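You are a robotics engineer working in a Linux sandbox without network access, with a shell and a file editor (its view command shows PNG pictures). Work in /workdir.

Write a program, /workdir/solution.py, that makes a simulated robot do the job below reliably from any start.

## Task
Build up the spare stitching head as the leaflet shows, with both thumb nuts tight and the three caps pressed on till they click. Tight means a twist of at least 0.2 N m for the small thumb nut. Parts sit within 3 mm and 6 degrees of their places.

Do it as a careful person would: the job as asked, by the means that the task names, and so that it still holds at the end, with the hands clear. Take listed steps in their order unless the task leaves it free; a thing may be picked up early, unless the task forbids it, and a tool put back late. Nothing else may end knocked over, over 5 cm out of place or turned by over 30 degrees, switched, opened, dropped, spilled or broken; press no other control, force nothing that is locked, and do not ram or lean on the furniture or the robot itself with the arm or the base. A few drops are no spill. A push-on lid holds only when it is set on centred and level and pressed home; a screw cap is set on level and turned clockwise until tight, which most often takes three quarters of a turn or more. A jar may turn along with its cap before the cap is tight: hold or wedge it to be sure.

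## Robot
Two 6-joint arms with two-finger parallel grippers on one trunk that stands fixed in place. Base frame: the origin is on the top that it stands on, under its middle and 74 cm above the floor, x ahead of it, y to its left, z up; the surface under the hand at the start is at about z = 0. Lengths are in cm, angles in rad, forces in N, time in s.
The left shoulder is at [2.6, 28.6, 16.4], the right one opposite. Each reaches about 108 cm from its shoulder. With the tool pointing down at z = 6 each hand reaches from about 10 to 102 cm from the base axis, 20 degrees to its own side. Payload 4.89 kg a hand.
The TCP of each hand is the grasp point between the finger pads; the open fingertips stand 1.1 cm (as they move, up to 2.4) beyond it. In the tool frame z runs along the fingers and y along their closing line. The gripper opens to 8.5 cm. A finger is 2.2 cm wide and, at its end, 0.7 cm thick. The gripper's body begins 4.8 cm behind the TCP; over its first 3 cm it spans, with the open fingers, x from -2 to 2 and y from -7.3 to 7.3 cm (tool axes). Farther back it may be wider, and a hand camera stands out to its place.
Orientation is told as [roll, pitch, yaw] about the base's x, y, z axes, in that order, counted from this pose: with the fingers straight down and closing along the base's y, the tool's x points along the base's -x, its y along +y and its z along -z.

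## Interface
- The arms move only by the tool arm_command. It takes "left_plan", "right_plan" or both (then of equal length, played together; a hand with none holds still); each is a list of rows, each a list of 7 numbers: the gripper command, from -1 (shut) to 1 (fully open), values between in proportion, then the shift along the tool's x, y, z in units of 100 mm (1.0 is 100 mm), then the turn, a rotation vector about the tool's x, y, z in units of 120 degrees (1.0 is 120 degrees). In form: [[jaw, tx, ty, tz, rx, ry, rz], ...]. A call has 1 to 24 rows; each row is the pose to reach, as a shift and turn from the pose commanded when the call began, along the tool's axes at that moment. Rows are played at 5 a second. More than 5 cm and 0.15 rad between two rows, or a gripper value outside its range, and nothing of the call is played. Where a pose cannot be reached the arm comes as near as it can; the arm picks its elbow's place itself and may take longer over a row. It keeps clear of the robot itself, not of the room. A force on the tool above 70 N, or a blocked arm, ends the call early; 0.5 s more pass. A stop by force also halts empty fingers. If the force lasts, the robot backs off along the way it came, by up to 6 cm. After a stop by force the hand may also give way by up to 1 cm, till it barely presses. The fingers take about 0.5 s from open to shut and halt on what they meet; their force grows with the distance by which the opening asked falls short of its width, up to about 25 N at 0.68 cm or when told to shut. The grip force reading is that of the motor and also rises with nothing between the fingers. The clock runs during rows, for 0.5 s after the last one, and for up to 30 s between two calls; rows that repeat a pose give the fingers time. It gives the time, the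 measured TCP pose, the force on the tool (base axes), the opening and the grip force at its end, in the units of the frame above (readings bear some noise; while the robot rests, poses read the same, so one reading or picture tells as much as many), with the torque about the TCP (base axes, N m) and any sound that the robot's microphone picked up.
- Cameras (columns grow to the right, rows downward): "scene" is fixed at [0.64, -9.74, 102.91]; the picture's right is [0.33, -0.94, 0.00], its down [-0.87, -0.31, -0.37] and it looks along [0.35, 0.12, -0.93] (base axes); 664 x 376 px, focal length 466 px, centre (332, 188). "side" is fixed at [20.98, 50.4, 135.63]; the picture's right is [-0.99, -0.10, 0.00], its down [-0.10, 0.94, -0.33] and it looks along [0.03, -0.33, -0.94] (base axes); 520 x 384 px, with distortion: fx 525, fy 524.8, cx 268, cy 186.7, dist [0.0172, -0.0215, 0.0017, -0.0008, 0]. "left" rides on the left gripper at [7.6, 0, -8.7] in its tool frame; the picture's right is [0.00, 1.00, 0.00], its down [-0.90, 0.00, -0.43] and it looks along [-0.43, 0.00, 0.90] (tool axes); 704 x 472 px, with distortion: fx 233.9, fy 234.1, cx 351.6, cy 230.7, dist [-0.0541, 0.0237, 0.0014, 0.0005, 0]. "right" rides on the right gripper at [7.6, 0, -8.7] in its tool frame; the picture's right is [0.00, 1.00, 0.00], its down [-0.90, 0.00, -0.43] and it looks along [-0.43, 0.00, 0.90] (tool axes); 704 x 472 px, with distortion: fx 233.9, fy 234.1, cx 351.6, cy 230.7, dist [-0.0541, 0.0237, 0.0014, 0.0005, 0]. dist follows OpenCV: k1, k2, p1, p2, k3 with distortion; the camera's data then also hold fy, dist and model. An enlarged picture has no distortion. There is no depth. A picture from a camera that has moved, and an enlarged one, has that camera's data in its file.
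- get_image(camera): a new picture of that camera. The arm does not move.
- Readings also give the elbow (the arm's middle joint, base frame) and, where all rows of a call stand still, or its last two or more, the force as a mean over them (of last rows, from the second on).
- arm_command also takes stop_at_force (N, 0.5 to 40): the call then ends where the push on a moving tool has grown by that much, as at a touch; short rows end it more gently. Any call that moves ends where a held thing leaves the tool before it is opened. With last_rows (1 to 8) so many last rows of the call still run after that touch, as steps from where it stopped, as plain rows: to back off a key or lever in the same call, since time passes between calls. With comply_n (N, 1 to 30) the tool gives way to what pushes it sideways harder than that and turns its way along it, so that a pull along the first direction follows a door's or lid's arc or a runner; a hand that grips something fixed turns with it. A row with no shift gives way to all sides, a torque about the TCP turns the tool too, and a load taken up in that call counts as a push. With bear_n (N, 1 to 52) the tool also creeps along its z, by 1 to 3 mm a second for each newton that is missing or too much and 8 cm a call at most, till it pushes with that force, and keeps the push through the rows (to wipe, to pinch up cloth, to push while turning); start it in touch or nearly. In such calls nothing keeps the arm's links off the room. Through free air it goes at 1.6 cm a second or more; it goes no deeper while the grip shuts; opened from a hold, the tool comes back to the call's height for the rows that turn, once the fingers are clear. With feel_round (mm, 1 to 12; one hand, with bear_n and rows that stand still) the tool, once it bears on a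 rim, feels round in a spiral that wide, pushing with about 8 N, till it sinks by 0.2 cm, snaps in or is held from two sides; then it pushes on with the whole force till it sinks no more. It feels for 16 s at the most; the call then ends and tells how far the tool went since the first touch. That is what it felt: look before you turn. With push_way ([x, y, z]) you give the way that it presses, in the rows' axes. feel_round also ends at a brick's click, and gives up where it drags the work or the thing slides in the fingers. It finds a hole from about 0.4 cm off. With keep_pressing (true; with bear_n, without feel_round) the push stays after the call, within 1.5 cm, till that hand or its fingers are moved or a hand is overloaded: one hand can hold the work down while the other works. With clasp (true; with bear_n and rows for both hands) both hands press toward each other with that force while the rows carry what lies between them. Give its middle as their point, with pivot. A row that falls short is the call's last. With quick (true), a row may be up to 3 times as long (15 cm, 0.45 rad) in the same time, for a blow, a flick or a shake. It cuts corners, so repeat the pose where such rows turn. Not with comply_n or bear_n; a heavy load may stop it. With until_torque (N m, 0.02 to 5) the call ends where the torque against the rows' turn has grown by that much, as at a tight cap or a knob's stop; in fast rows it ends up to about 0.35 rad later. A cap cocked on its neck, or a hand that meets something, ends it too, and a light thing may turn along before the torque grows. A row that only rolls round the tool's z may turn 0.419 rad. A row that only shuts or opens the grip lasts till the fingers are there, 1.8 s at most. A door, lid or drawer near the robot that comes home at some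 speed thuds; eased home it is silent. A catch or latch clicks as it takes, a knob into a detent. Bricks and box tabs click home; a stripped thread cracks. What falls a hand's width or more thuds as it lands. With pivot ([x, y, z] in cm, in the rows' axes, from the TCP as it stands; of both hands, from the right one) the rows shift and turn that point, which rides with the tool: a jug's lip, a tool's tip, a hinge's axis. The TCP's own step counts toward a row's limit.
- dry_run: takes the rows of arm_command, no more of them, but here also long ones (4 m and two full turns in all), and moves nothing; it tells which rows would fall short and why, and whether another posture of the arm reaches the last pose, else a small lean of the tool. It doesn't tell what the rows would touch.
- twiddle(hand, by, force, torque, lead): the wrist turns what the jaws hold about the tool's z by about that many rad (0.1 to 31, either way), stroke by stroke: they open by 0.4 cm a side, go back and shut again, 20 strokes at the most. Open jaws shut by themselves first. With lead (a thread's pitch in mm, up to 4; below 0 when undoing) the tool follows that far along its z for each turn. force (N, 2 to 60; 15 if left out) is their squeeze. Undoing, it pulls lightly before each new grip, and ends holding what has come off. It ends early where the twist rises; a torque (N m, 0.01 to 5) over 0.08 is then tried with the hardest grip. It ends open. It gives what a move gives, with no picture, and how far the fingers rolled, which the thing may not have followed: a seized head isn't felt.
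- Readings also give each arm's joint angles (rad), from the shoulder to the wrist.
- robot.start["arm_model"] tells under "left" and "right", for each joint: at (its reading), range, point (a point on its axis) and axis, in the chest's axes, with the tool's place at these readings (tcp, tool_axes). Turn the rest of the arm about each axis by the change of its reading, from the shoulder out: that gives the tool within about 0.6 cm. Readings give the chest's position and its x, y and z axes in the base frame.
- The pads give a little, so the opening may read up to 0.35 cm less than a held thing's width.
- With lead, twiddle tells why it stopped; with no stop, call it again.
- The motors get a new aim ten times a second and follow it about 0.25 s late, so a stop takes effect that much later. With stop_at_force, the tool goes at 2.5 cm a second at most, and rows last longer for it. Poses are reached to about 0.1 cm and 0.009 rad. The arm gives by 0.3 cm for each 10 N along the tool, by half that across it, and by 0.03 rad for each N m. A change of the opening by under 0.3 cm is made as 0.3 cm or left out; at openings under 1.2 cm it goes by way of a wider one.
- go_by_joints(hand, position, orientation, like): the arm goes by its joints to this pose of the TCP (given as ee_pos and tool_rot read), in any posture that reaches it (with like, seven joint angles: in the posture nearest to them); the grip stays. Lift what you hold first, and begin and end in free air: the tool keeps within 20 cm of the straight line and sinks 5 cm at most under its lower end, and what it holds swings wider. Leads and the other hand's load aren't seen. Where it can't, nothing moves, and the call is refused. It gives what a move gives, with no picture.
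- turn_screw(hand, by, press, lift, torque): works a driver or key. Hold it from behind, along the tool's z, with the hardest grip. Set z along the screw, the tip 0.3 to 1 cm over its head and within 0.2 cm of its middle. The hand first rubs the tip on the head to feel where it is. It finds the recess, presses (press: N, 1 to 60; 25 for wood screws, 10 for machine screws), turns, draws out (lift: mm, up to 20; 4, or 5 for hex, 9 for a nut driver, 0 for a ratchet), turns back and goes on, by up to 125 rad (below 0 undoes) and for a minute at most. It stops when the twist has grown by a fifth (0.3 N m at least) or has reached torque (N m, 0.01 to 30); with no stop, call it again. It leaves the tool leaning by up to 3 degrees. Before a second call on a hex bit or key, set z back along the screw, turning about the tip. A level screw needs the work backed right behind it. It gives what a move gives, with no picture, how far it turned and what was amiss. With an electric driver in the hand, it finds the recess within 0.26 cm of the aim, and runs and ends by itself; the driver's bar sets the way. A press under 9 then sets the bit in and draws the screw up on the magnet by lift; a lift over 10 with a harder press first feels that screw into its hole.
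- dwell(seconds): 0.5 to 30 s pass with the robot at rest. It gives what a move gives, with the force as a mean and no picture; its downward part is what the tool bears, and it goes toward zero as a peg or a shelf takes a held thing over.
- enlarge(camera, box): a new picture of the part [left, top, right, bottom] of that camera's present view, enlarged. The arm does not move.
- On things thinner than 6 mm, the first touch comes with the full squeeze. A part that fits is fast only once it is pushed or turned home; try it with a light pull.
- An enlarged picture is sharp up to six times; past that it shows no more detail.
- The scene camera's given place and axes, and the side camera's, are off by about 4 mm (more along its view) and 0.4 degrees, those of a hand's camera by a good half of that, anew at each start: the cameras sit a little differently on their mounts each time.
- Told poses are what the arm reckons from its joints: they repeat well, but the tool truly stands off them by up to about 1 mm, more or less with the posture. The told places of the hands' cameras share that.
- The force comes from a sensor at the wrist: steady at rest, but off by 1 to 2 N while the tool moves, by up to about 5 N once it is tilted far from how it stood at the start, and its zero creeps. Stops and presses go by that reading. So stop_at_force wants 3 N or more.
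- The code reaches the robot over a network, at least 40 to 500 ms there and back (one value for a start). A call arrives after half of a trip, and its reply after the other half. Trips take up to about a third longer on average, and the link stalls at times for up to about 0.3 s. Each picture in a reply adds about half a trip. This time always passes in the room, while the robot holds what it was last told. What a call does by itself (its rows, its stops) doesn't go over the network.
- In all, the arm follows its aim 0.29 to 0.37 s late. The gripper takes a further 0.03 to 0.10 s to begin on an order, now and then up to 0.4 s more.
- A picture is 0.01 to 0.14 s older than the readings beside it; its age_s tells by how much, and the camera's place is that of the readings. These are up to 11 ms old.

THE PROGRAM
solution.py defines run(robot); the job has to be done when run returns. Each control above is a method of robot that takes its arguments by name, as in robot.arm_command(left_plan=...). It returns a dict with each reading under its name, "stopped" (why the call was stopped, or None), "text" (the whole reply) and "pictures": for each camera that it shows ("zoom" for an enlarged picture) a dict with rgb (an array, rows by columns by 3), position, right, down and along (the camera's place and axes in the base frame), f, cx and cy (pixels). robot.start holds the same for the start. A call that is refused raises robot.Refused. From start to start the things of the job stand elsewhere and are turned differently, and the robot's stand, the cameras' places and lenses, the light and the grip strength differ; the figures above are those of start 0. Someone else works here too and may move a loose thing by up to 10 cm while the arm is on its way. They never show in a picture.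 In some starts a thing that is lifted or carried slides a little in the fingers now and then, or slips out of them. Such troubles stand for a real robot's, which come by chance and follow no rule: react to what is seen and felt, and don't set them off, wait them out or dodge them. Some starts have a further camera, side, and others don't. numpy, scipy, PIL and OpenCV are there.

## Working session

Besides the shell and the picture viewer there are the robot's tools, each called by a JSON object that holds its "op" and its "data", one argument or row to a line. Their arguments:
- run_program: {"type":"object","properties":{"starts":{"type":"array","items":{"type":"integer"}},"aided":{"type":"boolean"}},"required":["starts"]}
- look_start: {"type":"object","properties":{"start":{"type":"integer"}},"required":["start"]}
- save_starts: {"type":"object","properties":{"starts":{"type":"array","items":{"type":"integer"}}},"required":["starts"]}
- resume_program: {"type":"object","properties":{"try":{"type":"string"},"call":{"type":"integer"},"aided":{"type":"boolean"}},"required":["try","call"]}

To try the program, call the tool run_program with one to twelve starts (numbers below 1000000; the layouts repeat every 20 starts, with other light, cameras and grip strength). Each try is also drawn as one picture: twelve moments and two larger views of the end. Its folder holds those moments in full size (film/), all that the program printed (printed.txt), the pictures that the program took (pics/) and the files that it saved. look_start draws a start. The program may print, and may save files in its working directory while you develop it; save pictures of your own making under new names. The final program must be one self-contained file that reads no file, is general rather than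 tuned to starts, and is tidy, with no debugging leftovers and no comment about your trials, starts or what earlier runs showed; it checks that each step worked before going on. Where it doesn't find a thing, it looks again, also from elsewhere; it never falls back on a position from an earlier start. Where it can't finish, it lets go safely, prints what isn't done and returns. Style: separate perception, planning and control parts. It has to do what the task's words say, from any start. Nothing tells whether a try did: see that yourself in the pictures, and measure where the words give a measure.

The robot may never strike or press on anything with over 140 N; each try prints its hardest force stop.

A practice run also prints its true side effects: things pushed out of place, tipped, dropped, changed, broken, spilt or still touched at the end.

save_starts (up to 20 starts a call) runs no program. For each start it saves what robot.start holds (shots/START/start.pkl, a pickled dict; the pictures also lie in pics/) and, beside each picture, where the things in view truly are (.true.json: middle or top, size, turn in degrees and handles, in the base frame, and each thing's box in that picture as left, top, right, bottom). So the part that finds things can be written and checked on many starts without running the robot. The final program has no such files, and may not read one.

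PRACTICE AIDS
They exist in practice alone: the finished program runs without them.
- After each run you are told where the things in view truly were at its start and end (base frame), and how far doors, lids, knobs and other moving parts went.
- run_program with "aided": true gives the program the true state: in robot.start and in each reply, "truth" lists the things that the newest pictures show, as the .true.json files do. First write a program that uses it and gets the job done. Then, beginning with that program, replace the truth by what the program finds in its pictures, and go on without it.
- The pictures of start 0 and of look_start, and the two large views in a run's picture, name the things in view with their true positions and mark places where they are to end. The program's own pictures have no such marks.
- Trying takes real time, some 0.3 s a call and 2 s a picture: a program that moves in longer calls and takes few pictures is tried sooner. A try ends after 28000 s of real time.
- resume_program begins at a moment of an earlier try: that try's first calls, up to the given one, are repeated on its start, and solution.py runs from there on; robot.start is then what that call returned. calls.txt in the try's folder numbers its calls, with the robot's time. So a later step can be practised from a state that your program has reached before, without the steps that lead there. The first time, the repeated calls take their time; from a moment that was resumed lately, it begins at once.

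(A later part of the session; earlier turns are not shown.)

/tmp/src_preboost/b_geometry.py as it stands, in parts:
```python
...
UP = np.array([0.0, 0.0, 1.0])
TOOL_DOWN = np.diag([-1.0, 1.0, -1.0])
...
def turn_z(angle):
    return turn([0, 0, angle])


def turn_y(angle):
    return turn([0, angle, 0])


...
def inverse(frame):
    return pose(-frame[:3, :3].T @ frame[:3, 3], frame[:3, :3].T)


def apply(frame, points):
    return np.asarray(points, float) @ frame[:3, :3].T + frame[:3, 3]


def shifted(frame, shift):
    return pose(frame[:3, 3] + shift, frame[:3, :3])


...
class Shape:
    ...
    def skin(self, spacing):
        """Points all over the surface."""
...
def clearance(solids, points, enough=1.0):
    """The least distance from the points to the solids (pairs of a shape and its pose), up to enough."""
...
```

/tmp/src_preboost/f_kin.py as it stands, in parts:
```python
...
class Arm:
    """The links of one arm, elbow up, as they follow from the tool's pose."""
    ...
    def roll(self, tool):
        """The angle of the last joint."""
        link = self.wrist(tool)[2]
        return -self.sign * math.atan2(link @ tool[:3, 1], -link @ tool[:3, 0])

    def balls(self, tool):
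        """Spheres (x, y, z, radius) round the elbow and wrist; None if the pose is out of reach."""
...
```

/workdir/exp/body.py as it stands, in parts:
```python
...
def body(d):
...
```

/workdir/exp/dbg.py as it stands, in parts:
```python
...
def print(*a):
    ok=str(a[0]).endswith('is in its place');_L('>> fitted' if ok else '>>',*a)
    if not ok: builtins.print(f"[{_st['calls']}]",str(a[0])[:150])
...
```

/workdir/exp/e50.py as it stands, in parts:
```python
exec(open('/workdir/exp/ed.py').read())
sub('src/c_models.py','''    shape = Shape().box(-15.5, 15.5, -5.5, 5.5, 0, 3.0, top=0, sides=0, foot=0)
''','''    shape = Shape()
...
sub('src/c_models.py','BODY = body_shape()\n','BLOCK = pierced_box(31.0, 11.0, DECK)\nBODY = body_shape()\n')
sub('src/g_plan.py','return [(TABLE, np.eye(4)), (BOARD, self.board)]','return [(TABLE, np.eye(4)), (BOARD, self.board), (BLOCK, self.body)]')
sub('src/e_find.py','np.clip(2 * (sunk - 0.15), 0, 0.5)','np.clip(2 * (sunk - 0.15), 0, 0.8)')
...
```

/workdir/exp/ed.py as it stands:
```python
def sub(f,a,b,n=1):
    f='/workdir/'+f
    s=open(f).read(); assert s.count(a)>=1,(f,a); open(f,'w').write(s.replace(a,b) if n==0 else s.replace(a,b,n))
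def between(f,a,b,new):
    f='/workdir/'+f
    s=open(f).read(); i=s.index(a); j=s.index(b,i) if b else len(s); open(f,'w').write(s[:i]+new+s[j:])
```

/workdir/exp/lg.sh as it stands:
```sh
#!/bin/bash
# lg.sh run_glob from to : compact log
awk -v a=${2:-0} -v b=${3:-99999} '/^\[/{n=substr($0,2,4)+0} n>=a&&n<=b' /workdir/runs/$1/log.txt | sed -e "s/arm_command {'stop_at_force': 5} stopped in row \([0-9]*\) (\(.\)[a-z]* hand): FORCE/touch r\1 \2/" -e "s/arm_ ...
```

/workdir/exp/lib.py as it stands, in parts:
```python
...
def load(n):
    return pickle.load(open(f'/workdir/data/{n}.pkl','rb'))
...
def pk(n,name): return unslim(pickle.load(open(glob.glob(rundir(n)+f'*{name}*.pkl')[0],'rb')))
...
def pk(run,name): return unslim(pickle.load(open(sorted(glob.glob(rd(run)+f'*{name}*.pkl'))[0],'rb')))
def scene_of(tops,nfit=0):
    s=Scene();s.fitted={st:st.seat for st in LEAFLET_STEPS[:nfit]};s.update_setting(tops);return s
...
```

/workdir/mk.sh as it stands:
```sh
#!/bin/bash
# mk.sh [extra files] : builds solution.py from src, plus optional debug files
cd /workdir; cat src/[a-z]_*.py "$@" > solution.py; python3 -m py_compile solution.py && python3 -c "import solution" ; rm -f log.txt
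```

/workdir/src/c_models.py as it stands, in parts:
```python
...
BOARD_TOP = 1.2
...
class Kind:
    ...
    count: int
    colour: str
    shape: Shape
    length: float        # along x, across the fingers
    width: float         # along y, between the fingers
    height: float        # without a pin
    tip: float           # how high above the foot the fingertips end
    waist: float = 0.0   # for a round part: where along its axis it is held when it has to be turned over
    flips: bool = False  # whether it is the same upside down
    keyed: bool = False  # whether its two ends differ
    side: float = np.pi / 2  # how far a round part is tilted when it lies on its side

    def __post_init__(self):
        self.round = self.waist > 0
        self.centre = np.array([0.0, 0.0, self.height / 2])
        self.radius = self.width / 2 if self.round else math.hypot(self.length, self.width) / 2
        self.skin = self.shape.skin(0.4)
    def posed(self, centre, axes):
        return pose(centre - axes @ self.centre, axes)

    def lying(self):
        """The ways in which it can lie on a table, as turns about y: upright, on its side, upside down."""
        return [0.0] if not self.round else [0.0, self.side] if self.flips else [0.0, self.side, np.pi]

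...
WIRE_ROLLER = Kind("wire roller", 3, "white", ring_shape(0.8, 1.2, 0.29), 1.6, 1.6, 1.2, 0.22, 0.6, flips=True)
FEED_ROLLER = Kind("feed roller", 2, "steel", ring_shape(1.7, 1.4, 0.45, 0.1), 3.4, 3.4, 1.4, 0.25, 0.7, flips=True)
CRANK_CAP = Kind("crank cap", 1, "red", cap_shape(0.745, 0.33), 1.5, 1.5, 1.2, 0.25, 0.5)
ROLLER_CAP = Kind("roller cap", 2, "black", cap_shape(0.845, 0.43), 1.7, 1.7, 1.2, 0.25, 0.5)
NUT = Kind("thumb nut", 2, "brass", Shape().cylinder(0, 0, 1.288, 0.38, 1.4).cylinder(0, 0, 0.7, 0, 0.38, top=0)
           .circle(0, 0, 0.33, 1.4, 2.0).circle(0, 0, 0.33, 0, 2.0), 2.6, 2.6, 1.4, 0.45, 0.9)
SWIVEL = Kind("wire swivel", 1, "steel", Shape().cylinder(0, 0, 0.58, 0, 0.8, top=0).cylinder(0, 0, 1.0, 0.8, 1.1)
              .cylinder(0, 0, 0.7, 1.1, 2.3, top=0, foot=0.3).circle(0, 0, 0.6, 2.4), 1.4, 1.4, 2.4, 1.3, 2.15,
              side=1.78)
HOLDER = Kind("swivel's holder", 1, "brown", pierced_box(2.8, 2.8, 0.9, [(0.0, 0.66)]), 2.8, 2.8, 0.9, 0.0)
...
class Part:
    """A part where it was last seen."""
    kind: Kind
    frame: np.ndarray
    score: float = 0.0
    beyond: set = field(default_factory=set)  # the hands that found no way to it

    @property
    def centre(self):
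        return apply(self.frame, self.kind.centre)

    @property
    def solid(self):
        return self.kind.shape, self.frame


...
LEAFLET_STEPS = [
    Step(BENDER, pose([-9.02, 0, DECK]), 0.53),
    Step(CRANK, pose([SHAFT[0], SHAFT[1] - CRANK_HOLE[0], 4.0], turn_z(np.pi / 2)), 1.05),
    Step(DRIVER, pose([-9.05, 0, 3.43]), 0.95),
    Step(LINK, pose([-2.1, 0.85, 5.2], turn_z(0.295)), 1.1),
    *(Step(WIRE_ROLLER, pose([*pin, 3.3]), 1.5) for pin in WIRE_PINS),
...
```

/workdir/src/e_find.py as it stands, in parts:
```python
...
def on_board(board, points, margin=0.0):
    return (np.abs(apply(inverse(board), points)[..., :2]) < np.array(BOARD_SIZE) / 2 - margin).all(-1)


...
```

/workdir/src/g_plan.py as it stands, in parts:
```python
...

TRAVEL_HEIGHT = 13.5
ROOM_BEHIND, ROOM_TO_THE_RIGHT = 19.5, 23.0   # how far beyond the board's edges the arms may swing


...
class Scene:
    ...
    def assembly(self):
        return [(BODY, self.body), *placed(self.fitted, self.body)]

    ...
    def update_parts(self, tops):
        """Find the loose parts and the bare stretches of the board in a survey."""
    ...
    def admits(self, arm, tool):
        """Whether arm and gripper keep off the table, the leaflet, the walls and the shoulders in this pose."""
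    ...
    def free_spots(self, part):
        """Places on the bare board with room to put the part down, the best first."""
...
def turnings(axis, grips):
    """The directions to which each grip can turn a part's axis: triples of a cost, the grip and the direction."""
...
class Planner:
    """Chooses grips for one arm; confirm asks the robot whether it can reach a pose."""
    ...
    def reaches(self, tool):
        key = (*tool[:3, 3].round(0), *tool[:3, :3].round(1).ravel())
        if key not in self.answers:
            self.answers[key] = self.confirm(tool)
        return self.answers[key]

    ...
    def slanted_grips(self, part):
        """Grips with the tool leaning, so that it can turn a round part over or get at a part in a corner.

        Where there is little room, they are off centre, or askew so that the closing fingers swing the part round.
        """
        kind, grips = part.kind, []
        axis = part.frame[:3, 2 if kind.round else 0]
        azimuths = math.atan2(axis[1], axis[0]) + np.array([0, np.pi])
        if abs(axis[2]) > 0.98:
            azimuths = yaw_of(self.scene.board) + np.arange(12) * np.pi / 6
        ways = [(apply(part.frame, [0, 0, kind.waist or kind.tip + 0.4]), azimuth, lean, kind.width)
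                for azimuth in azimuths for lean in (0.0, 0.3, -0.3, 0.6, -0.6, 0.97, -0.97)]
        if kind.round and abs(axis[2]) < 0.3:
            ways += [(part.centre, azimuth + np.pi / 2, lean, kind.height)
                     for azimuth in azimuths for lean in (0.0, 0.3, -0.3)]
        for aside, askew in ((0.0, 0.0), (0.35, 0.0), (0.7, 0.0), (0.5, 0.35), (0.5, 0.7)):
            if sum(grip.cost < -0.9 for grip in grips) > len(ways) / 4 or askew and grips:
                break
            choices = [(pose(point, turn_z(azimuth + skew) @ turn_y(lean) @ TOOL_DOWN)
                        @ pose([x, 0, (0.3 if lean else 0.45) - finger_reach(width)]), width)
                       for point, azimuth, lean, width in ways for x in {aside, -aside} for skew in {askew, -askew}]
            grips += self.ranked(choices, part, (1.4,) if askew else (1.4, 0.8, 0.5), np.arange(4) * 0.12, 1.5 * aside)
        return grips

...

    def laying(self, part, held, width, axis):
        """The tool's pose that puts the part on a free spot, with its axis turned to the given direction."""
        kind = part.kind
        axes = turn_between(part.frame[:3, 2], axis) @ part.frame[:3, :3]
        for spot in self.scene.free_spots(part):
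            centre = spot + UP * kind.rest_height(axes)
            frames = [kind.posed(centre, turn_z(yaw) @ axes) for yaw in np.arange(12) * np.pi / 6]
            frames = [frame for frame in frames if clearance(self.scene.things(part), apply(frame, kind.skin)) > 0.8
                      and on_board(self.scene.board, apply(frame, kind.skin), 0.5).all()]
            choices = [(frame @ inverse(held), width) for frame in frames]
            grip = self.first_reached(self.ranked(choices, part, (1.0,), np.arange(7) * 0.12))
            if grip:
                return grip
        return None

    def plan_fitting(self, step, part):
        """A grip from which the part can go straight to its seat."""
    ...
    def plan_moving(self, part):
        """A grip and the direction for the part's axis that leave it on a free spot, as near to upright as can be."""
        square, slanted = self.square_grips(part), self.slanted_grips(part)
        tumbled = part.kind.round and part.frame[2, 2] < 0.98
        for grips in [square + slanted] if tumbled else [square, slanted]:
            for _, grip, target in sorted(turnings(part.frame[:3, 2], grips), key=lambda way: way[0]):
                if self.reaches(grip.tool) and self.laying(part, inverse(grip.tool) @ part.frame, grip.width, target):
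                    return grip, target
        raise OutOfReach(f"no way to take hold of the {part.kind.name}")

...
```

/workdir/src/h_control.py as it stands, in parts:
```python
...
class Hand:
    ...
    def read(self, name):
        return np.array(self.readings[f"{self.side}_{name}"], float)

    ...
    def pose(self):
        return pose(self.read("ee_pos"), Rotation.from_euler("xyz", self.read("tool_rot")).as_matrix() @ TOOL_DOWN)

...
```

```bash
cd /workdir; cat > exp/chain.py <<'EOF'
exec(open('/workdir/exp/lib.py').read())
from multiprocessing import Pool
import collections;cv2.setNumThreads(0)
start=pickle.load(open('/workdir/shots/15/start.pkl','rb'))
tops=pk('021_start215','0681_survey')[0]
s=scene_of(tops,14);s.update_parts(tops);s.loose=[]
arms={side:Arm(start,side) for side in('left','right')}
def settle(k,axes,xy):
    f=k.posed(np.array([*xy,4.0]),axes);pts=apply(f,k.shape.skin(0.1))
    g=np.where(on_board(s.board,pts),BOARD_TOP,0.0)
    return shifted(f,-(pts[:,2]-g).min()*UP)
def rest(k,f,r):
    z=f[:3,2];c=apply(f,k.centre)
    if abs(z[2])>0.7: t=0 if z[2]>0 or k.flips else np.pi;yaw=r.uniform(0,7)
    else: t=k.side+r.normal()*0.03;yaw=math.atan2(z[1],z[0])+r.normal()*.1
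    return settle(k,turn_z(yaw)@turn_y(t),c[:2])
def one(seed):
    r=np.random.default_rng(seed)
    k=[WIRE_ROLLER,FEED_ROLLER,ROLLER_CAP,CRANK_CAP,NUT,SWIVEL,SWIVEL][seed%7]
    n=next(i for i,st in enumerate(LEAFLET_STEPS) if st.kind is k);st=LEAFLET_STEPS[n]
    s.fitted={a:a.seat for a in LEAFLET_STEPS[:n]}
    ly=k.lying()[1:];t=ly[r.integers(len(ly))]
    while True:
        xy=apply(s.board,[r.uniform(-15,15),r.uniform(-36,36),0])[:2]
        f=settle(k,turn_z(r.uniform(0,7))@turn_y(t+(r.normal()*.03 if t<3 else 0)),xy)
        if clearance(s.assembly()+s.leaflet,apply(f,k.skin))>0.2: break
    part=Part(k,f);s.loose=[part];t0=time.process_time();hist=[]
    for move in range(6):
        res='NONE'
        for side in sorted(arms,key=lambda a:(a=='left')!=(part.centre[1]>0)):
            pl=Planner(s,arms[side],lambda t:True)
            try:
                if pl.plan_fitting(st,part): res='fit'
                else:
                    g,ax=pl.plan_moving(part);held=inverse(g.tool)@part.frame
                    f=pl.laying(part,held,g.width,ax).tool@held;part.frame=rest(k,f,r);res='move'
                    hist.append('%.0f(l%.0f)'%(ax[2],np.degrees(np.arccos(min(1,-g.tool[2,2])))))
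                break
            except OutOfReach: pass
        if res!='move': break
    return k.name,round(t,1),res,len(hist),hist,time.process_time()-t0,seed
with Pool(2) as p: R=list(filter(None,p.map(one,eval(sys.argv[1]),1)))
for key,n in sorted(collections.Counter(x[:4] for x in R).items()): print(key,n)
print('time',np.percentile([x[5] for x in R],[50,90,100]))
for x in R:
    if x[2]!='fit' or x[3]>2: print(x)
EOF
./mk.sh; OMP_NUM_THREADS=1 timeout 550 python3 exp/chain.py 'list(range(84))'
```

```text
('crank cap', 1.6, 'fit', 5) 1
('crank cap', 1.6, 'move', 6) 1
('crank cap', 3.1, 'fit', 2) 8
('crank cap', 3.1, 'fit', 3) 1
('crank cap', 3.1, 'move', 6) 1
('feed roller', 1.6, 'fit', 1) 7
('feed roller', 1.6, 'fit', 2) 5
('roller cap', 1.6, 'fit', 1) 2
('roller cap', 1.6, 'fit', 2) 3
('roller cap', 1.6, 'fit', 5) 1
('roller cap', 1.6, 'move', 6) 1
('roller cap', 3.1, 'fit', 2) 4
('roller cap', 3.1, 'fit', 3) 1
('thumb nut', 1.6, 'fit', 1) 2
('thumb nut', 1.6, 'fit', 2) 2
('thumb nut', 3.1, 'fit', 2) 6
('thumb nut', 3.1, 'fit', 3) 2
('wire roller', 1.6, 'fit', 1) 8
('wire roller', 1.6, 'fit', 2) 4
('wire swivel', 1.8, 'fit', 1) 2
('wire swivel', 1.8, 'fit', 4) 1
('wire swivel', 1.8, 'fit', 5) 1
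('wire swivel', 1.8, 'move', 6) 6
('wire swivel', 3.1, 'move', 6) 14
time [ 1.24 38.8  48.87]
('wire swivel', 3.1, 'move', 6, ['-1(l0)', '-1(l17)', '-1(l17)', '-1(l17)', '-1(l17)', '-1(l17)'], 38.002517719, 5)
('wire swivel', 1.8, 'move', 6, ['-0(l17)', '-0(l17)', '-0(l17)', '-0(l17)', '-0(l17)', '-0(l17)'], 1.9462036410000003, 6)
('roller cap', 1.6, 'move', 6, ['0(l0)', '0(l0)', '-0(l0)', '-0(l0)', '-0(l0)', '-0(l0)'], 1.287263094, 9)
('wire swivel', 3.1, 'move', 6, ['-1(l17)', '-1(l17)', '-1(l0)', '-1(l17)', '-1(l17)', '-1(l17)'], 37.364698159, 12)
('wire swivel', 3.1, 'move', 6, ['-1(l17)', '-1(l17)', '-1(l17)', '-1(l17)', '-1(l17)', '-1(l17)'], 38.357299292, 13)
('roller cap', 3.1, 'fit', 3, ['-0(l34)', '-0(l0)', '1(l56)'], 1.4022702700000025, 16)
('thumb nut', 3.1, 'fit', 3, ['-0(l56)', '-0(l0)', '1(l34)'], 4.479290661, 18)
('wire swivel', 3.1, 'move', 6, ['-1(l17)', '-1(l0)', '-1(l17)', '-1(l17)', '-1(l17)', '-1(l17)'], 38.790143111000006, 19)
('wire swivel', 3.1, 'move', 6, ['-1(l17)', '-1(l0)', '-1(l17)', '-1(l17)', '-1(l17)', '-1(l17)'], 38.811252628999995, 20)
('crank cap', 1.6, 'move', 6, ['0(l0)', '-0(l0)', '0(l0)', '-0(l0)', '-0(l0)', '0(l0)'], 1.9264159500000062, 24)
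('thumb nut', 3.1, 'fit', 3, ['-1(l0)', '-0(l56)', '1(l34)'], 5.001046975999998, 25)
('wire swivel', 3.1, 'move', 6, ['-1(l0)', '-1(l17)', '-1(l17)', '-1(l17)', '-1(l17)', '-1(l17)'], 38.867267862000006, 26)
('wire swivel', 1.8, 'fit', 5, ['-0(l0)', '-0(l0)', '-0(l0)', '-0(l0)', '1(l56)'], 1.6823244469999992, 27)
('roller cap', 1.6, 'fit', 5, ['0(l0)', '-0(l0)', '-0(l0)', '-0(l0)', '1(l34)'], 0.9599987170000048, 30)
('crank cap', 3.1, 'move', 6, ['0(l56)', '-0(l0)', '-0(l0)', '-0(l0)', '-0(l0)', '1(l34)'], 5.551217391000009, 31)
('wire swivel', 3.1, 'move', 6, ['-1(l0)', '-1(l17)', '-1(l17)', '-1(l17)', '-1(l0)', '-1(l17)'], 35.378864496000006, 33)
('wire swivel', 1.8, 'fit', 4, ['-0(l0)', '-0(l0)', '-0(l0)', '1(l56)'], 1.2176753480000002, 34)
('crank cap', 1.6, 'fit', 5, ['0(l17)', '-0(l0)', '-0(l0)', '-0(l0)', '1(l34)'], 1.5284056689999943, 38)
('wire swivel', 3.1, 'move', 6, ['-1(l17)', '-1(l17)', '-1(l17)', '-1(l17)', '-1(l17)', '-1(l17)'], 40.96116316499999, 40)
('wire swivel', 3.1, 'move', 6, ['-1(l17)', '-1(l17)', '-1(l17)', '-1(l17)', '-1(l17)', '-1(l0)'], 45.00177016000001, 41)
('wire swivel', 1.8, 'move', 6, ['-0(l0)', '-0(l17)', '-0(l17)', '-0(l17)', '-0(l17)', '-0(l17)'], 1.1791155839999874, 47)
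('wire swivel', 1.8, 'move', 6, ['-0(l0)', '-0(l0)', '-0(l17)', '-0(l17)', '-0(l17)', '-0(l17)'], 2.387601047000004, 48)
('wire swivel', 1.8, 'move', 6, ['-0(l17)', '-0(l17)', '-0(l17)', '-0(l17)', '-0(l0)', '-0(l17)'], 1.0562051050000036, 54)
('wire swivel', 3.1, 'move', 6, ['-1(l0)', '-1(l17)', '-1(l17)', '-1(l17)', '-1(l17)', '-1(l17)'], 42.842696200000006, 55)
('wire swivel', 1.8, 'move', 6, ['-0(l0)', '-0(l17)', '-0(l17)', '-0(l17)', '-0(l17)', '-0(l17)'], 1.2031552320000003, 61)
('crank cap', 3.1, 'fit', 3, ['-0(l34)', '-0(l0)', '1(l34)'], 1.4490099260000022, 66)
('wire swivel', 1.8, 'move', 6, ['-0(l0)', '-0(l17)', '-0(l17)', '-0(l17)', '-0(l0)', '-0(l17)'], 1.258632064000011, 68)
('wire swivel', 3.1, 'move', 6, ['-1(l17)', '-1(l17)', '-1(l17)', '-1(l17)', '-1(l17)', '-1(l17)'], 45.52572460099998, 75)
('wire swivel', 3.1, 'move', 6, ['-1(l17)', '-1(l17)', '-1(l17)', '-1(l17)', '-1(l17)', '-1(l17)'], 46.68692477799999, 76)
('wire swivel', 3.1, 'move', 6, ['-1(l17)', '-1(l17)', '-1(l17)', '-1(l17)', '-1(l17)', '-1(l17)'], 48.86887317600002, 82)
('wire swivel', 3.1, 'move', 6, ['-1(l0)', '-1(l17)', '-1(l0)', '-1(l17)', '-1(l0)', '-1(l17)'], 46.23138674899997, 83)
```

```bash
cd /workdir; cat > /tmp/e.py <<'EOF'
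exec(open('/workdir/exp/ed.py').read())
sub('src/g_plan.py','''        ways = [(apply(part.frame, [0, 0, kind.waist or kind.tip + 0.4]), azimuth, lean, kind.width)
''','''        ways = [(apply(part.frame, [0, 0, kind.waist or kind.tip + 0.4]), azimuth, lean, kind.girth or kind.width)
''')
sub('src/g_plan.py','''            if sum(grip.cost < -0.9 for grip in grips) > len(ways) / 4 or askew and grips:
                break
''','''            plenty = not part.tumbled and sum(grip.cost < -0.9 for grip in grips) > len(ways) / 4
            if plenty or askew and grips:
                break
''')
sub('src/g_plan.py','''        tumbled = part.kind.round and part.frame[2, 2] < 0.98
        for grips in [square + slanted] if tumbled else [square, slanted]:
''','''        for grips in [square + slanted] if part.tumbled else [square, slanted]:
''')
sub('src/c_models.py','''    @property
    def solid(self):
''','''    @property
    def tumbled(self):
        return self.kind.round and self.frame[2, 2] < 0.98

    @property
    def solid(self):
''')
sub('src/c_models.py','''    flips: bool = False  # whether''','''    girth: float = 0.0   # its width there, if that is not the usual one
    flips: bool = False  # whether''')
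sub('src/c_models.py','''1.4, 1.4, 2.4, 1.3, 2.15,
              side=1.78)''','''1.4, 1.4, 2.4, 1.3, 0.95,
              girth=2.0, side=1.78)''')
EOF
python3 /tmp/e.py; ./mk.sh; OMP_NUM_THREADS=1 timeout 570 python3 exp/chain.py 'list(range(84))'
```

```text
('crank cap', 1.6, 'fit', 1) 1
('crank cap', 1.6, 'fit', 3) 1
('crank cap', 3.1, 'fit', 2) 8
('crank cap', 3.1, 'fit', 3) 1
('crank cap', 3.1, 'move', 6) 1
('feed roller', 1.6, 'fit', 1) 8
('feed roller', 1.6, 'fit', 2) 4
('roller cap', 1.6, 'fit', 1) 4
('roller cap', 1.6, 'fit', 2) 1
('roller cap', 1.6, 'fit', 4) 1
('roller cap', 1.6, 'move', 6) 1
('roller cap', 3.1, 'fit', 2) 3
('roller cap', 3.1, 'fit', 3) 2
('thumb nut', 1.6, 'fit', 1) 2
('thumb nut', 1.6, 'fit', 2) 2
('thumb nut', 3.1, 'fit', 2) 8
('wire roller', 1.6, 'fit', 1) 10
('wire roller', 1.6, 'fit', 2) 2
('wire swivel', 1.8, 'fit', 1) 5
('wire swivel', 1.8, 'fit', 2) 1
('wire swivel', 1.8, 'move', 6) 4
('wire swivel', 3.1, 'fit', 2) 3
('wire swivel', 3.1, 'move', 6) 11
time [ 2.73  5.29 11.53]
('roller cap', 3.1, 'fit', 3, ['-0(l56)', '-0(l0)', '1(l34)'], 3.289918282, 2)
('wire swivel', 3.1, 'move', 6, ['0(l56)', '-0(l17)', '-0(l17)', '-0(l17)', '-0(l17)', '-0(l17)'], 4.00528162, 5)
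('wire swivel', 1.8, 'move', 6, ['-0(l17)', '-0(l17)', '-0(l17)', '-0(l17)', '-0(l17)', '-0(l17)'], 3.336659264999999, 6)
('roller cap', 1.6, 'move', 6, ['0(l0)', '0(l0)', '-0(l0)', '-0(l0)', '-0(l0)', '-0(l0)'], 3.8407451360000007, 9)
('wire swivel', 3.1, 'move', 6, ['-0(l56)', '-0(l17)', '-0(l17)', '-0(l17)', '-0(l17)', '-0(l17)'], 3.7223315429999992, 12)
('roller cap', 3.1, 'fit', 3, ['-0(l56)', '-0(l0)', '1(l34)'], 3.539877293, 16)
('wire swivel', 3.1, 'move', 6, ['-0(l56)', '-0(l17)', '-0(l17)', '-0(l17)', '-0(l17)', '-0(l17)'], 3.530189325000002, 19)
('wire swivel', 3.1, 'move', 6, ['-0(l56)', '-0(l17)', '-0(l17)', '-0(l17)', '-0(l17)', '-0(l17)'], 3.9067170710000028, 20)
('wire swivel', 3.1, 'move', 6, ['-0(l56)', '-0(l17)', '-0(l17)', '-0(l17)', '-0(l17)', '-0(l17)'], 3.4963822029999996, 26)
('roller cap', 1.6, 'fit', 4, ['0(l0)', '-0(l0)', '-0(l0)', '1(l34)'], 1.785583907000003, 30)
('crank cap', 3.1, 'move', 6, ['0(l56)', '-0(l0)', '-0(l0)', '-0(l0)', '-0(l0)', '1(l34)'], 6.399254053, 31)
('crank cap', 1.6, 'fit', 3, ['0(l17)', '-0(l0)', '1(l56)'], 3.5717848540000006, 38)
('wire swivel', 3.1, 'move', 6, ['-0(l56)', '-0(l17)', '-0(l17)', '-0(l17)', '-0(l17)', '-0(l17)'], 4.097612394999999, 41)
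('wire swivel', 1.8, 'move', 6, ['-0(l0)', '-0(l17)', '-0(l17)', '-0(l17)', '-0(l17)', '-0(l17)'], 3.1603658370000076, 47)
('wire swivel', 1.8, 'move', 6, ['-0(l0)', '-0(l17)', '-0(l17)', '-0(l17)', '-0(l17)', '-0(l17)'], 5.376591578999992, 48)
('wire swivel', 1.8, 'move', 6, ['-0(l17)', '-0(l17)', '-0(l17)', '-0(l17)', '-0(l0)', '-0(l17)'], 2.7916422760000046, 54)
('wire swivel', 3.1, 'move', 6, ['-0(l56)', '-0(l17)', '-0(l17)', '-0(l17)', '-0(l17)', '-0(l17)'], 4.394224000999998, 55)
('crank cap', 3.1, 'fit', 3, ['0(l56)', '-0(l0)', '1(l34)'], 4.310949515999994, 66)
('wire swivel', 3.1, 'move', 6, ['-0(l56)', '-0(l17)', '-0(l17)', '-0(l17)', '-0(l17)', '-0(l17)'], 4.265360091000005, 75)
('wire swivel', 3.1, 'move', 6, ['0(l56)', '-0(l17)', '-0(l17)', '-0(l17)', '-0(l17)', '-0(l17)'], 3.9280973219999993, 76)
('wire swivel', 3.1, 'move', 6, ['0(l56)', '-0(l17)', '-0(l17)', '-0(l17)', '-0(l17)', '-0(l17)'], 4.335991156999995, 82)
('wire swivel', 3.1, 'move', 6, ['0(l56)', '-0(l17)', '-0(l17)', '-0(l17)', '-0(l17)', '-0(l17)'], 8.544484742999998, 83)
```

```bash
cd /workdir; cat > /tmp/d.py <<'EOF'
src=open('/workdir/exp/chain.py').read()
exec(src[:src.index('def one')])
print('board',s.board[:2,3],'body',s.body[:2,3],[f[:2,3] for _,f in s.leaflet])
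for k in (SWIVEL,ROLLER_CAP,CRANK_CAP,NUT,WIRE_ROLLER):
    n=next(i for i,st in enumerate(LEAFLET_STEPS) if st.kind is k);st=LEAFLET_STEPS[n]
    s.fitted={a:a.seat for a in LEAFLET_STEPS[:n]}
    part=Part(k,settle(k,turn_y(k.side),(30,-20)));s.loose=[part]
    spots=s.free_spots(part);print(k.name,[tuple(p[:2].round()) for p in spots])
    for spot in spots[:2]:
      for side in arms:
        row=''
        for yaw in np.arange(12)*np.pi/6:
            part.frame=settle(k,turn_z(yaw)@turn_y(k.side),spot[:2])
            pl=Planner(s,arms[side],lambda t:True)
            ups=[g for c,g,t in sorted(turnings(part.frame[:3,2],pl.slanted_grips(part)),key=lambda w:w[0]) if t[2]>.9]
            ok=any(pl.laying(part,inverse(g.tool)@part.frame,g.width,UP) for g in ups[:6])
            row+=' %2d%s'%(len(ups),'+' if ok else '-')
        print(' ',spot[:2].round(),side,row)
EOF
OMP_NUM_THREADS=1 timeout 570 python3 /tmp/d.py
```

```text
board [36.97 12.95] body [32.05 12.99] [array([54.84, 18.88])]
wire swivel [(np.float64(44.0), np.float64(-6.0)), (np.float64(40.0), np.float64(-12.0)), (np.float64(44.0), np.float64(-18.0)), (np.float64(36.0), np.float64(-18.0)), (np.float64(32.0), np.float64(-10.0)), (np.float64(44.0), np.float64(3.0))]
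  [44. -6.] left   0-  0-  3+  0-  0-  0-  0-  3+  3+  3+  3+  0-
  [44. -6.] right   0-  0-  3+  3+  3+  1+  0-  0-  0-  3+  3+  6+
  [ 40. -12.] left   0-  0-  3+  0-  0-  0-  0-  3+  3+  3+  3+  0-
  [ 40. -12.] right   3+  0-  3+  3+  3+  0-  0-  0-  0-  3+  3+  3+
roller cap [(np.float64(44.0), np.float64(-6.0)), (np.float64(40.0), np.float64(-12.0)), (np.float64(44.0), np.float64(-18.0)), (np.float64(36.0), np.float64(-18.0)), (np.float64(32.0), np.float64(-10.0)), (np.float64(44.0), np.float64(3.0))]
  [44. -6.] left   8+  7+ 11+  8+  8+  1-  8+ 11+ 11+ 11+  7+  4+
  [44. -6.] right   4+  4+ 11+ 11+ 11+  5+  8+  4+  8+ 11+ 11+ 14+
  [ 40. -12.] left   8+  8+ 11+  8+  1+  4+  8+ 11+ 11+ 11+  7+  4+
  [ 40. -12.] right   7+  4+ 11+ 11+  8+  8+  8+  4+  8+ 10+ 11+ 11+
crank cap [(np.float64(44.0), np.float64(-6.0)), (np.float64(40.0), np.float64(-12.0)), (np.float64(44.0), np.float64(-18.0)), (np.float64(36.0), np.float64(-18.0)), (np.float64(32.0), np.float64(-10.0)), (np.float64(44.0), np.float64(3.0))]
  [44. -6.] left   6+  6+  8+  6+  6+  1-  6+  8+  8+  8+  5+  3-
  [44. -6.] right   3+  3+  8+  8+  8+  4+  6+  3+  6+  8+  8+ 10+
  [ 40. -12.] left   6+  6+  8+  6+  1+  3+  6+  8+  8+  8+  5+  3-
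  [ 40. -12.] right   5+  3+  8+  8+  6+  6+  6+  3+  6+  8+  8+  8+
thumb nut [(np.float64(44.0), np.float64(-6.0)), (np.float64(40.0), np.float64(-12.0)), (np.float64(44.0), np.float64(-18.0)), (np.float64(36.0), np.float64(-18.0)), (np.float64(32.0), np.float64(-10.0)), (np.float64(44.0), np.float64(3.0))]
  [44. -6.] left  10+  8+ 14+ 10+ 10+  2+ 10+ 14+ 14+ 14+  9+  5+
  [44. -6.] right   5+  5+ 14+ 14+ 14+  9+ 10+  5+ 10+ 14+ 14+ 18+
  [ 40. -12.] left  10+ 10+ 14+ 10+  5+  5+ 10+ 14+ 14+ 14+  9+  5+
  [ 40. -12.] right   9+  5+ 14+ 14+ 14+ 12+ 10+  5+ 10+ 11+ 14+ 14+
wire roller [(np.float64(44.0), np.float64(-6.0)), (np.float64(40.0), np.float64(-12.0)), (np.float64(44.0), np.float64(-18.0)), (np.float64(36.0), np.float64(-18.0)), (np.float64(32.0), np.float64(-10.0)), (np.float64(44.0), np.float64(3.0))]
  [44. -6.] left   8+  7+ 11+  8+  8+  3+  8+ 11+ 11+ 11+  7+  4+
  [44. -6.] right   4+  4+ 11+ 11+ 11+  7+  8+  4+  8+ 11+ 11+ 14+
  [ 40. -12.] left   8+  8+ 11+  8+  4+  4+  8+ 11+ 11+ 11+  7+  4+
  [ 40. -12.] right   7+  4+ 11+ 11+ 11+  8+  8+  4+  8+ 10+ 11+ 11+
```

```bash
cd /workdir; cat src/f_kin.py
```

```text
# ======================================================================================
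# Planning: the arms' reach
# ======================================================================================

def tool_pose(position, yaw, lean=(0.0, 0.0)):
    """The tool pointing down, turned by yaw, then leant by a level rotation vector."""
    return pose(position, turn([lean[0], lean[1], 0.0]) @ turn_z(yaw) @ TOOL_DOWN)


def yaw_and_lean(tool):
    swing = turn_between(-UP, tool[:3, 2])
    return yaw_of(swing.T @ tool[:3, :3] @ TOOL_DOWN), turn_of(swing)[:2]


def line(start, goal, step, extra_spin=0.0):
    """Poses on the straight way from start to goal, no more than a row apart."""
    (yaw, lean), (end_yaw, end_lean) = yaw_and_lean(start), yaw_and_lean(goal)
    spin = wrapped(end_yaw - yaw) + extra_spin
    shift = goal[:3, 3] - start[:3, 3]
    count = max(1, math.ceil(np.linalg.norm(shift) / step), math.ceil((abs(spin) + math.dist(lean, end_lean)) / 0.14))
    return [tool_pose(start[:3, 3] + shift * t, yaw + spin * t, lean + (end_lean - lean) * t)
            for t in np.arange(1, count + 1) / count]


class Arm:
    """The links of one arm, elbow up, as they follow from the tool's pose."""

    def __init__(self, start, side):
        model = start["arm_model"][side]
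        points, across = np.array(model["point"]) + start["chest position"], np.array(model["axis"][1])
        in_plane = points - np.outer(points @ across, across)
        self.sign = 1.0 if side == "left" else -1.0
        self.base = points[0]
        self.offset = abs((points[5] - points[0]) @ across)
        self.upper, self.fore = math.dist(in_plane[1], in_plane[3]), math.dist(in_plane[3], in_plane[4])
        self.knuckle = abs((points[6] - points[5]) @ model["axis"][5])
        self.length = (np.array(model["tcp"]) + start["chest position"] - points[5]) @ model["tool_axes"][2]

    def axes(self, heading):
        """Forward and inward directions of the arm's plane."""
        cos, sin = math.cos(heading), math.sin(heading)
        return np.array([cos, sin, 0.0]), self.sign * np.array([sin, -cos, 0.0])

    def stance(self, inward_turn, radius, height):
        """The pose with the tool down and the wrist unrolled, given by the swing of the arm."""
        forward, inward = self.axes(-self.sign * inward_turn)
        place = self.base + radius * forward + self.offset * inward
        return tool_pose([*place[:2], height], -self.sign * inward_turn)

    def wrist(self, tool):
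        """The wrist's middle, the arm's heading and the direction of the short link to the wrist."""
        centre = tool[:3, 3] - self.length * tool[:3, 2]
        dx, dy = (centre - self.base)[:2]
        heading = math.atan2(dy, dx) + self.sign * math.asin(min(1.0, self.offset / math.hypot(dx, dy)))
        return centre, heading, self.sign * np.cross(self.axes(heading)[1], tool[:3, 2])

    def roll(self, tool):
        """The angle of the last joint."""
        link = self.wrist(tool)[2]
        return -self.sign * math.atan2(link @ tool[:3, 1], -link @ tool[:3, 0])

    def balls(self, tool):
        """Spheres (x, y, z, radius) round the elbow and wrist; None if the pose is out of reach."""
        centre, heading, link = self.wrist(tool)
        forward, inward = self.axes(heading)
        end = centre - self.knuckle * unit(link) - self.offset * inward
        span = math.dist(end, self.base)
        if not 16.0 < span < self.upper + self.fore - 1.0 or np.linalg.norm(link) < 0.3:
            return None
        lift = math.atan2((end - self.base) @ forward, end[2] - self.base[2])
        lift -= math.acos((span ** 2 + self.upper ** 2 - self.fore ** 2) / (2 * span * self.upper))
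        elbow = self.base + self.upper * (math.sin(lift) * forward + math.cos(lift) * UP)
        return np.array([[*(elbow - 1.5 * inward), 6.5], [*(elbow + 14 * inward), 6.5], [*(elbow + end) / 2, 4.8],
                         [*(end - 2 * inward), 4.8], [*(end + self.offset * inward), 5.5], [*centre, 6.0]])

    def route(self, start, waypoints, step):
        """Poses along straight lines, with the wrist rolling the way that keeps it in its range."""
        poses = []
        for goal in waypoints:
            leg = line(start, goal, step)
            rolls = np.unwrap([self.roll(frame) for frame in [start, *leg]])
            excess = self.roll(goal) - rolls[-1]
            poses += line(start, goal, step, self.sign * excess) if abs(excess) > 1 else leg
            start = goal
        return poses
```

```bash
cd /workdir; cat > /tmp/e.py <<'EOF'
exec(open('/workdir/exp/ed.py').read())
sub('src/g_plan.py','''    def laying(self, part, held, width, axis):
''','''    def can_lean_over(self, frame):
        """Whether the tool can lean far over the top end of a part that lies on its side, as it must to stand it up."""
        azimuth = math.atan2(frame[1, 2], frame[0, 2])
        tools = [pose(frame[:3, 3], turn_z(azimuth + error) @ turn_y(STEEP) @ TOOL_DOWN) for error in (-0.25, 0, 0.25)]
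        admitted = all(abs(self.arm.roll(tool)) < 2.8 and self.scene.admits(self.arm, tool) for tool in tools)
        return admitted and self.reaches(tools[1])

    def laying(self, part, held, width, axis):
''')
sub('src/g_plan.py','''                      and on_board(self.scene.board, apply(frame, kind.skin), 0.5).all()]
''','''                      and on_board(self.scene.board, apply(frame, kind.skin), 0.5).all()
                      and (abs(axis[2]) > 0.5 or self.can_lean_over(frame))]
''')
sub('src/g_plan.py','''(0.0, 0.3, -0.3, 0.6, -0.6, 0.97, -0.97)''','''(0.0, 0.3, -0.3, 0.6, -0.6, STEEP, -STEEP)''')
sub('src/g_plan.py','''TRAVEL_HEIGHT = 13.5
''','''TRAVEL_HEIGHT = 13.5
STEEP = 0.97                                  # the tool's greatest lean
''')
EOF
python3 /tmp/e.py; ./mk.sh; OMP_NUM_THREADS=1 timeout 570 python3 exp/chain.py 'list(range(210))'
```

```text
(no output)
```

```bash
cd /workdir; grep -n "STEEP\|can_lean_over" src/*.py; ps aux | grep python | head -5; free -m | head -2
```

```text
src/g_plan.py:8:STEEP = 0.97                                  # the tool's greatest lean
src/g_plan.py:191:                for azimuth in azimuths for lean in (0.0, 0.3, -0.3, 0.6, -0.6, STEEP, -STEEP)]
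src/g_plan.py:216:    def can_lean_over(self, frame):
src/g_plan.py:219:        tools = [pose(frame[:3, 3], turn_z(azimuth + error) @ turn_y(STEEP) @ TOOL_DOWN) for error in (-0.25, 0, 0.25)]
src/g_plan.py:232:                      and (abs(axis[2]) > 0.5 or self.can_lean_over(frame))]
agent    12233  0.0  0.0   4320  2672 ?        S    18:16   0:00 grep python
               total        used        free      shared  buff/cache   available
Mem:            3984         311        3706          13         180        3672
```

```bash
cd /workdir; ./mk.sh; time OMP_NUM_THREADS=1 timeout 500 python3 exp/chain.py 'list(range(84))'; echo rc $?
```

```text
rc 124
real	8m20.016s
user	0m5.238s
sys	0m0.166s
```

```bash
cd /workdir; cat > /tmp/d.py <<'EOF'
src=open('/workdir/exp/chain.py').read()
exec(src[:src.index('with Pool')])
for side in arms:
    pl=Planner(s,arms[side],lambda t:True)
    for xy in ((44,-6),(40,-12)):
        print(side,xy,[int(pl.can_lean_over(pose([*xy,2],turn_z(y)@turn_y(np.pi/2)))) for y in np.arange(12)*np.pi/6],flush=True)
        t=pose([*xy,2],turn_z(np.pi*1.5)@turn_y(STEEP)@TOOL_DOWN);print(arms[side].roll(t),arms[side].balls(t)[:,2:].T)
EOF
OMP_NUM_THREADS=1 timeout 100 python3 /tmp/d.py
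```

```text
left (44, -6) [0, 0, 0, 0, 0, 0, 0, 0, 0, 0, 0, 0]
-0.430822318905794 [[40.55 40.55 31.87 23.19 23.19 15.69]
 [ 6.5   6.5   4.8   4.8   5.5   6.  ]]
left (40, -12) [0, 0, 0, 0, 0, 0, 0, 0, 0, 0, 0, 0]
-0.3662481902652207 [[36.99 36.99 30.19 23.39 23.39 15.69]
 [ 6.5   6.5   4.8   4.8   5.5   6.  ]]
right (44, -6) [0, 0, 0, 0, 0, 0, 0, 0, 0, 0, 0, 0]
1.6909039896814844 [[53.13 53.13 33.91 14.7  14.7  15.68]
 [ 6.5   6.5   4.8   4.8   5.5   6.  ]]
right (40, -12) [0, 0, 0, 0, 0, 0, 0, 0, 0, 0, 0, 0]
1.3935355275210641 [[55.73 55.73 36.44 17.14 17.14 15.68]
 [ 6.5   6.5   4.8   4.8   5.5   6.  ]]
```

```bash
cd /workdir; cat > /tmp/e.py <<'EOF'
exec(open('/workdir/exp/ed.py').read())
sub('src/g_plan.py','''        tools = [pose(frame[:3, 3], turn_z(azimuth + error) @ turn_y(STEEP) @ TOOL_DOWN) for error in (-0.25, 0, 0.25)]
''','''        tools = [pose(frame[:3, 3], turn_z(azimuth + error) @ turn_y(STEEP) @ TOOL_DOWN) @ pose([0, 0, -2.0])
                 for error in (-0.25, 0.0, 0.25)]
''')
sub('src/g_plan.py','''                      and on_board(self.scene.board, apply(frame, kind.skin), 0.5).all()
                      and (abs(axis[2]) > 0.5 or self.can_lean_over(frame))]
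''','''                      and on_board(self.scene.board, apply(frame, kind.skin), 0.5).all()]
            if abs(axis[2]) < 0.5:
                frames = list(filter(self.can_lean_over, frames)) or frames
''')
EOF
python3 /tmp/e.py; ./mk.sh; OMP_NUM_THREADS=1 timeout 60 python3 /tmp/d.py | grep '('; time OMP_NUM_THREADS=1 timeout 400 python3 exp/chain.py 'list(range(84))'; echo rc $?
```

```text
left (44, -6) [0, 0, 0, 0, 0, 0, 0, 0, 1, 1, 0, 0]
left (40, -12) [0, 0, 0, 0, 0, 0, 0, 0, 1, 1, 1, 0]
right (44, -6) [0, 0, 0, 1, 1, 0, 0, 0, 0, 0, 1, 1]
right (40, -12) [0, 0, 1, 1, 1, 0, 0, 0, 0, 0, 1, 1]
('crank cap', 1.6, 'fit', 1) 1
('crank cap', 1.6, 'fit', 3) 1
('crank cap', 3.1, 'fit', 2) 9
('crank cap', 3.1, 'fit', 3) 1
('feed roller', 1.6, 'fit', 1) 8
('feed roller', 1.6, 'fit', 2) 4
('roller cap', 1.6, 'fit', 1) 4
('roller cap', 1.6, 'fit', 2) 3
('roller cap', 3.1, 'fit', 2) 5
('thumb nut', 1.6, 'fit', 1) 2
('thumb nut', 1.6, 'fit', 2) 2
('thumb nut', 3.1, 'fit', 2) 8
('wire roller', 1.6, 'fit', 1) 10
('wire roller', 1.6, 'fit', 2) 2
('wire swivel', 1.8, 'fit', 1) 5
('wire swivel', 1.8, 'fit', 2) 4
('wire swivel', 1.8, 'fit', 3) 1
('wire swivel', 3.1, 'fit', 2) 12
('wire swivel', 3.1, 'fit', 3) 2
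time [ 1.88  5.23 13.33]
('crank cap', 1.6, 'fit', 3, ['0(l17)', '-0(l0)', '1(l56)'], 2.1818041420000043, 38)
('wire swivel', 3.1, 'fit', 3, ['-0(l56)', '-0(l0)', '1(l56)'], 3.5650997480000015, 40)
('wire swivel', 1.8, 'fit', 3, ['-0(l0)', '-0(l17)', '1(l56)'], 3.7765779279999947, 48)
('crank cap', 3.1, 'fit', 3, ['-1(l0)', '-0(l56)', '1(l56)'], 13.326880046999989, 52)
('wire swivel', 3.1, 'fit', 3, ['0(l56)', '-0(l0)', '1(l56)'], 3.284935203999993, 76)
rc 0
real	2m1.967s
user	3m51.220s
sys	0m0.151s
```

```bash
cd /workdir; time OMP_NUM_THREADS=1 timeout 400 python3 exp/stress.py 'list(range(120))'; echo rc $?; cat exp/res.py; echo "NFIT,NEND=15,16" > exp/n.py; ./mk.sh exp/dbg.py exp/n.py exp/res.py; ls runs | tail -5
```

```text
89 Counter({'move0': 35, 'fit': 31, 'move-0': 12, 'move1': 9, 'move-1': 2}) time [1.14 3.78 6.58]
rc 0

_full=run
def run(robot):
    global LEAFLET_STEPS
    robot.start['pictures']={s:robot.get_image(camera=s)['pictures'][s] for s in('left','right')}
    init=Scene.__init__
    done,LEAFLET_STEPS=LEAFLET_STEPS[:NFIT],LEAFLET_STEPS[NFIT:NEND]
    def f(s):
        init(s);s.fitted={st:st.seat for st in done}
    Scene.__init__=f
    _full(robot)
033_start411
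034_start411
035_start408
036_start408
037_start401
real	1m12.843s
user	2m15.051s
sys	0m0.179s
```

{"op": "resume_program", "data": {
  "try": "029_start401",
  "call": 696,
  "aided": true
}}

```text
start 401: the program ran to its end; ended at 1727 s after 156 calls; force stops 0; side effects: none; picture: runs/038_start401/film.png
truly, at the start (base frame, cm): stitching head body middle [32.1, 13.0, 5.0], turned -90.0 degrees; black bender bar middle [51.1, 43.0, 1.9], turned 177.0 degrees; blue driver bar middle [39.9, 46.4, 2.7], turned 78.0 degrees; yellow crank arm middle [41.6, 10.3, 2.6], turned 1.0 degrees; bronze drive link middle [27.1, 40.0, 2.3], turned -90.0 degrees; steel feed roller middle [48.7, -5.0, 1.9], turned 69.0 degrees; steel feed roller middle [37.7, -19.3, 1.9], turned -87.0 degrees; white wire roller middle [48.8, 2.4, 1.8], turned -25.0 degrees; white wire roller middle [48.8, -9.6, 1.8], turned -1.0 degrees; white wire roller middle [52.5, -13.7, 1.8], turned -129.0 degrees; green face plate middle [33.6, 40.0, 2.3], turned -90.0 degrees; wire swivel middle [50.3, 32.7, 2.4], turned 120.0 degrees; red crank cap middle [40.1, -4.8, 1.8], turned 147.0 degrees; black roller cap middle [13.5, 8.5, 0.6], turned -158.0 degrees; small thumb nut middle [33.7, -6.3, 1.9], turned 39.0 degrees; black roller cap middle [17.2, 9.0, 0.6], turned 129.0 degrees
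truly, at the end (base frame, cm): stitching head body middle [32.1, 13.0, 5.0], turned -90.0 degrees; black bender bar middle [32.1, 22.0, 4.9], turned -90.0 degrees; blue driver bar middle [32.0, 21.9, 6.1], turned -90.0 degrees; yellow crank arm middle [32.8, 12.3, 6.6], turned -90.0 degrees; bronze drive link middle [32.9, 15.1, 6.8], turned -71.0 degrees; steel feed roller middle [33.9, 7.0, 5.5], turned 84.0 degrees; steel feed roller middle [30.4, 7.0, 5.5], turned -88.0 degrees; white wire roller middle [31.2, 0.8, 5.1], turned 35.0 degrees; white wire roller middle [33.0, 2.8, 5.1], turned 14.0 degrees; white wire roller middle [33.0, -1.2, 5.1], turned -174.0 degrees; green face plate middle [32.1, 24.0, 6.9], turned 180.0 degrees; wire swivel middle [32.0, 24.0, 7.7], turned -15.0 degrees; red crank cap middle [33.8, 12.3, 7.9], turned 162.0 degrees; black roller cap middle [33.9, 7.0, 6.9], turned -171.0 degrees; small thumb nut middle [36.1, 24.0, 8.0], turned 70.0 degrees; black roller cap middle [30.4, 7.0, 6.9], turned 85.0 degrees
[154] the stitching head is built up
```

```bash
cd /workdir; W=170 exp/lg.sh 038_start401 0 200 | grep -v "dry\|measure_body" | head -50; ./mk.sh; awk 'length>120' solution.py | wc -l; wc -l solution.py; grep -n "pickle\|open(" solution.py
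```

```text
[ 29] setting [36.9 13.1] [31.95 13.25 1.2 ] 0.79
[ 42] calibrate 0.85 [32.05 13.04 1.2 ] [-0.15 0.11 -0.07] [-0.14 0.18 0.07]
[ 59] calibrate 0.87 [32.16 13.09 1.2 ] [-0.01 0.13 0.17] [-0.09 0.01 0.05]
[ 59] survey body [32.16 13.09 1.2 ] -90 leaf [(array([54.74, 15.23]), array([-21.18, 20.67]))] 
swivel's holder 46.5,13.9 0.80 t2; wire swivel 50.4,30.0 0.60 t103
[ 67] locate wire swivel [50.54 30.02 2.14] moved [0.19 0.06 0.01] tilt 102 score 0.66
[ 79] picked right gap 3.4 cost -1.58 lean 17 op 2.01 F 32.2 held [ 0.24 -0. 2.08]
[ 88] touch r3 r
[ 90] put down [44.4 -5.57] [ 0.08 -1. -0. ]
[ 98] locate wire swivel [44.63 -4.97 2.07] moved [ 0.26 0.54 -0.13] tilt 104 score 0.69
[ 107] picked right gap 3.4 cost -0.49 lean 56 op 1.95 F 33.6 held [-0.74 -0. 2.1 ]
[ 112] touch r4 r
[ 114] put down [44.74 -9.64] [0. 0. 1.]
[ 122] locate wire swivel [44.45 -7.56 2.33] moved [ 0.05 0.03 -0.07] tilt 0 score 0.79
[ 131] picked right gap 2.8 cost -1.65 lean 0 op 1.35 F 32.7 held [-0.02 -0. 2.57]
[ 135] measure_hold [ 0.06 -0.08 -0.14] [-0. 0. -0.] 0.86
[ 138] touch r12 r
[ 139] feel [0.03, -0.14, 0.01] ok
[ 140] feel [-0.03, 0.14, -0.02] ok
[ 140] inserted [ 0.01 -0.07 0.17]
[ 150] >> fitted the wire swivel is in its place
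[ 150] inspect wire swivel [-0.04 -0.07 -0.02] 1.0 0.75 1601
[ 154] >> the stitching head is built up
0
1870 solution.py
```

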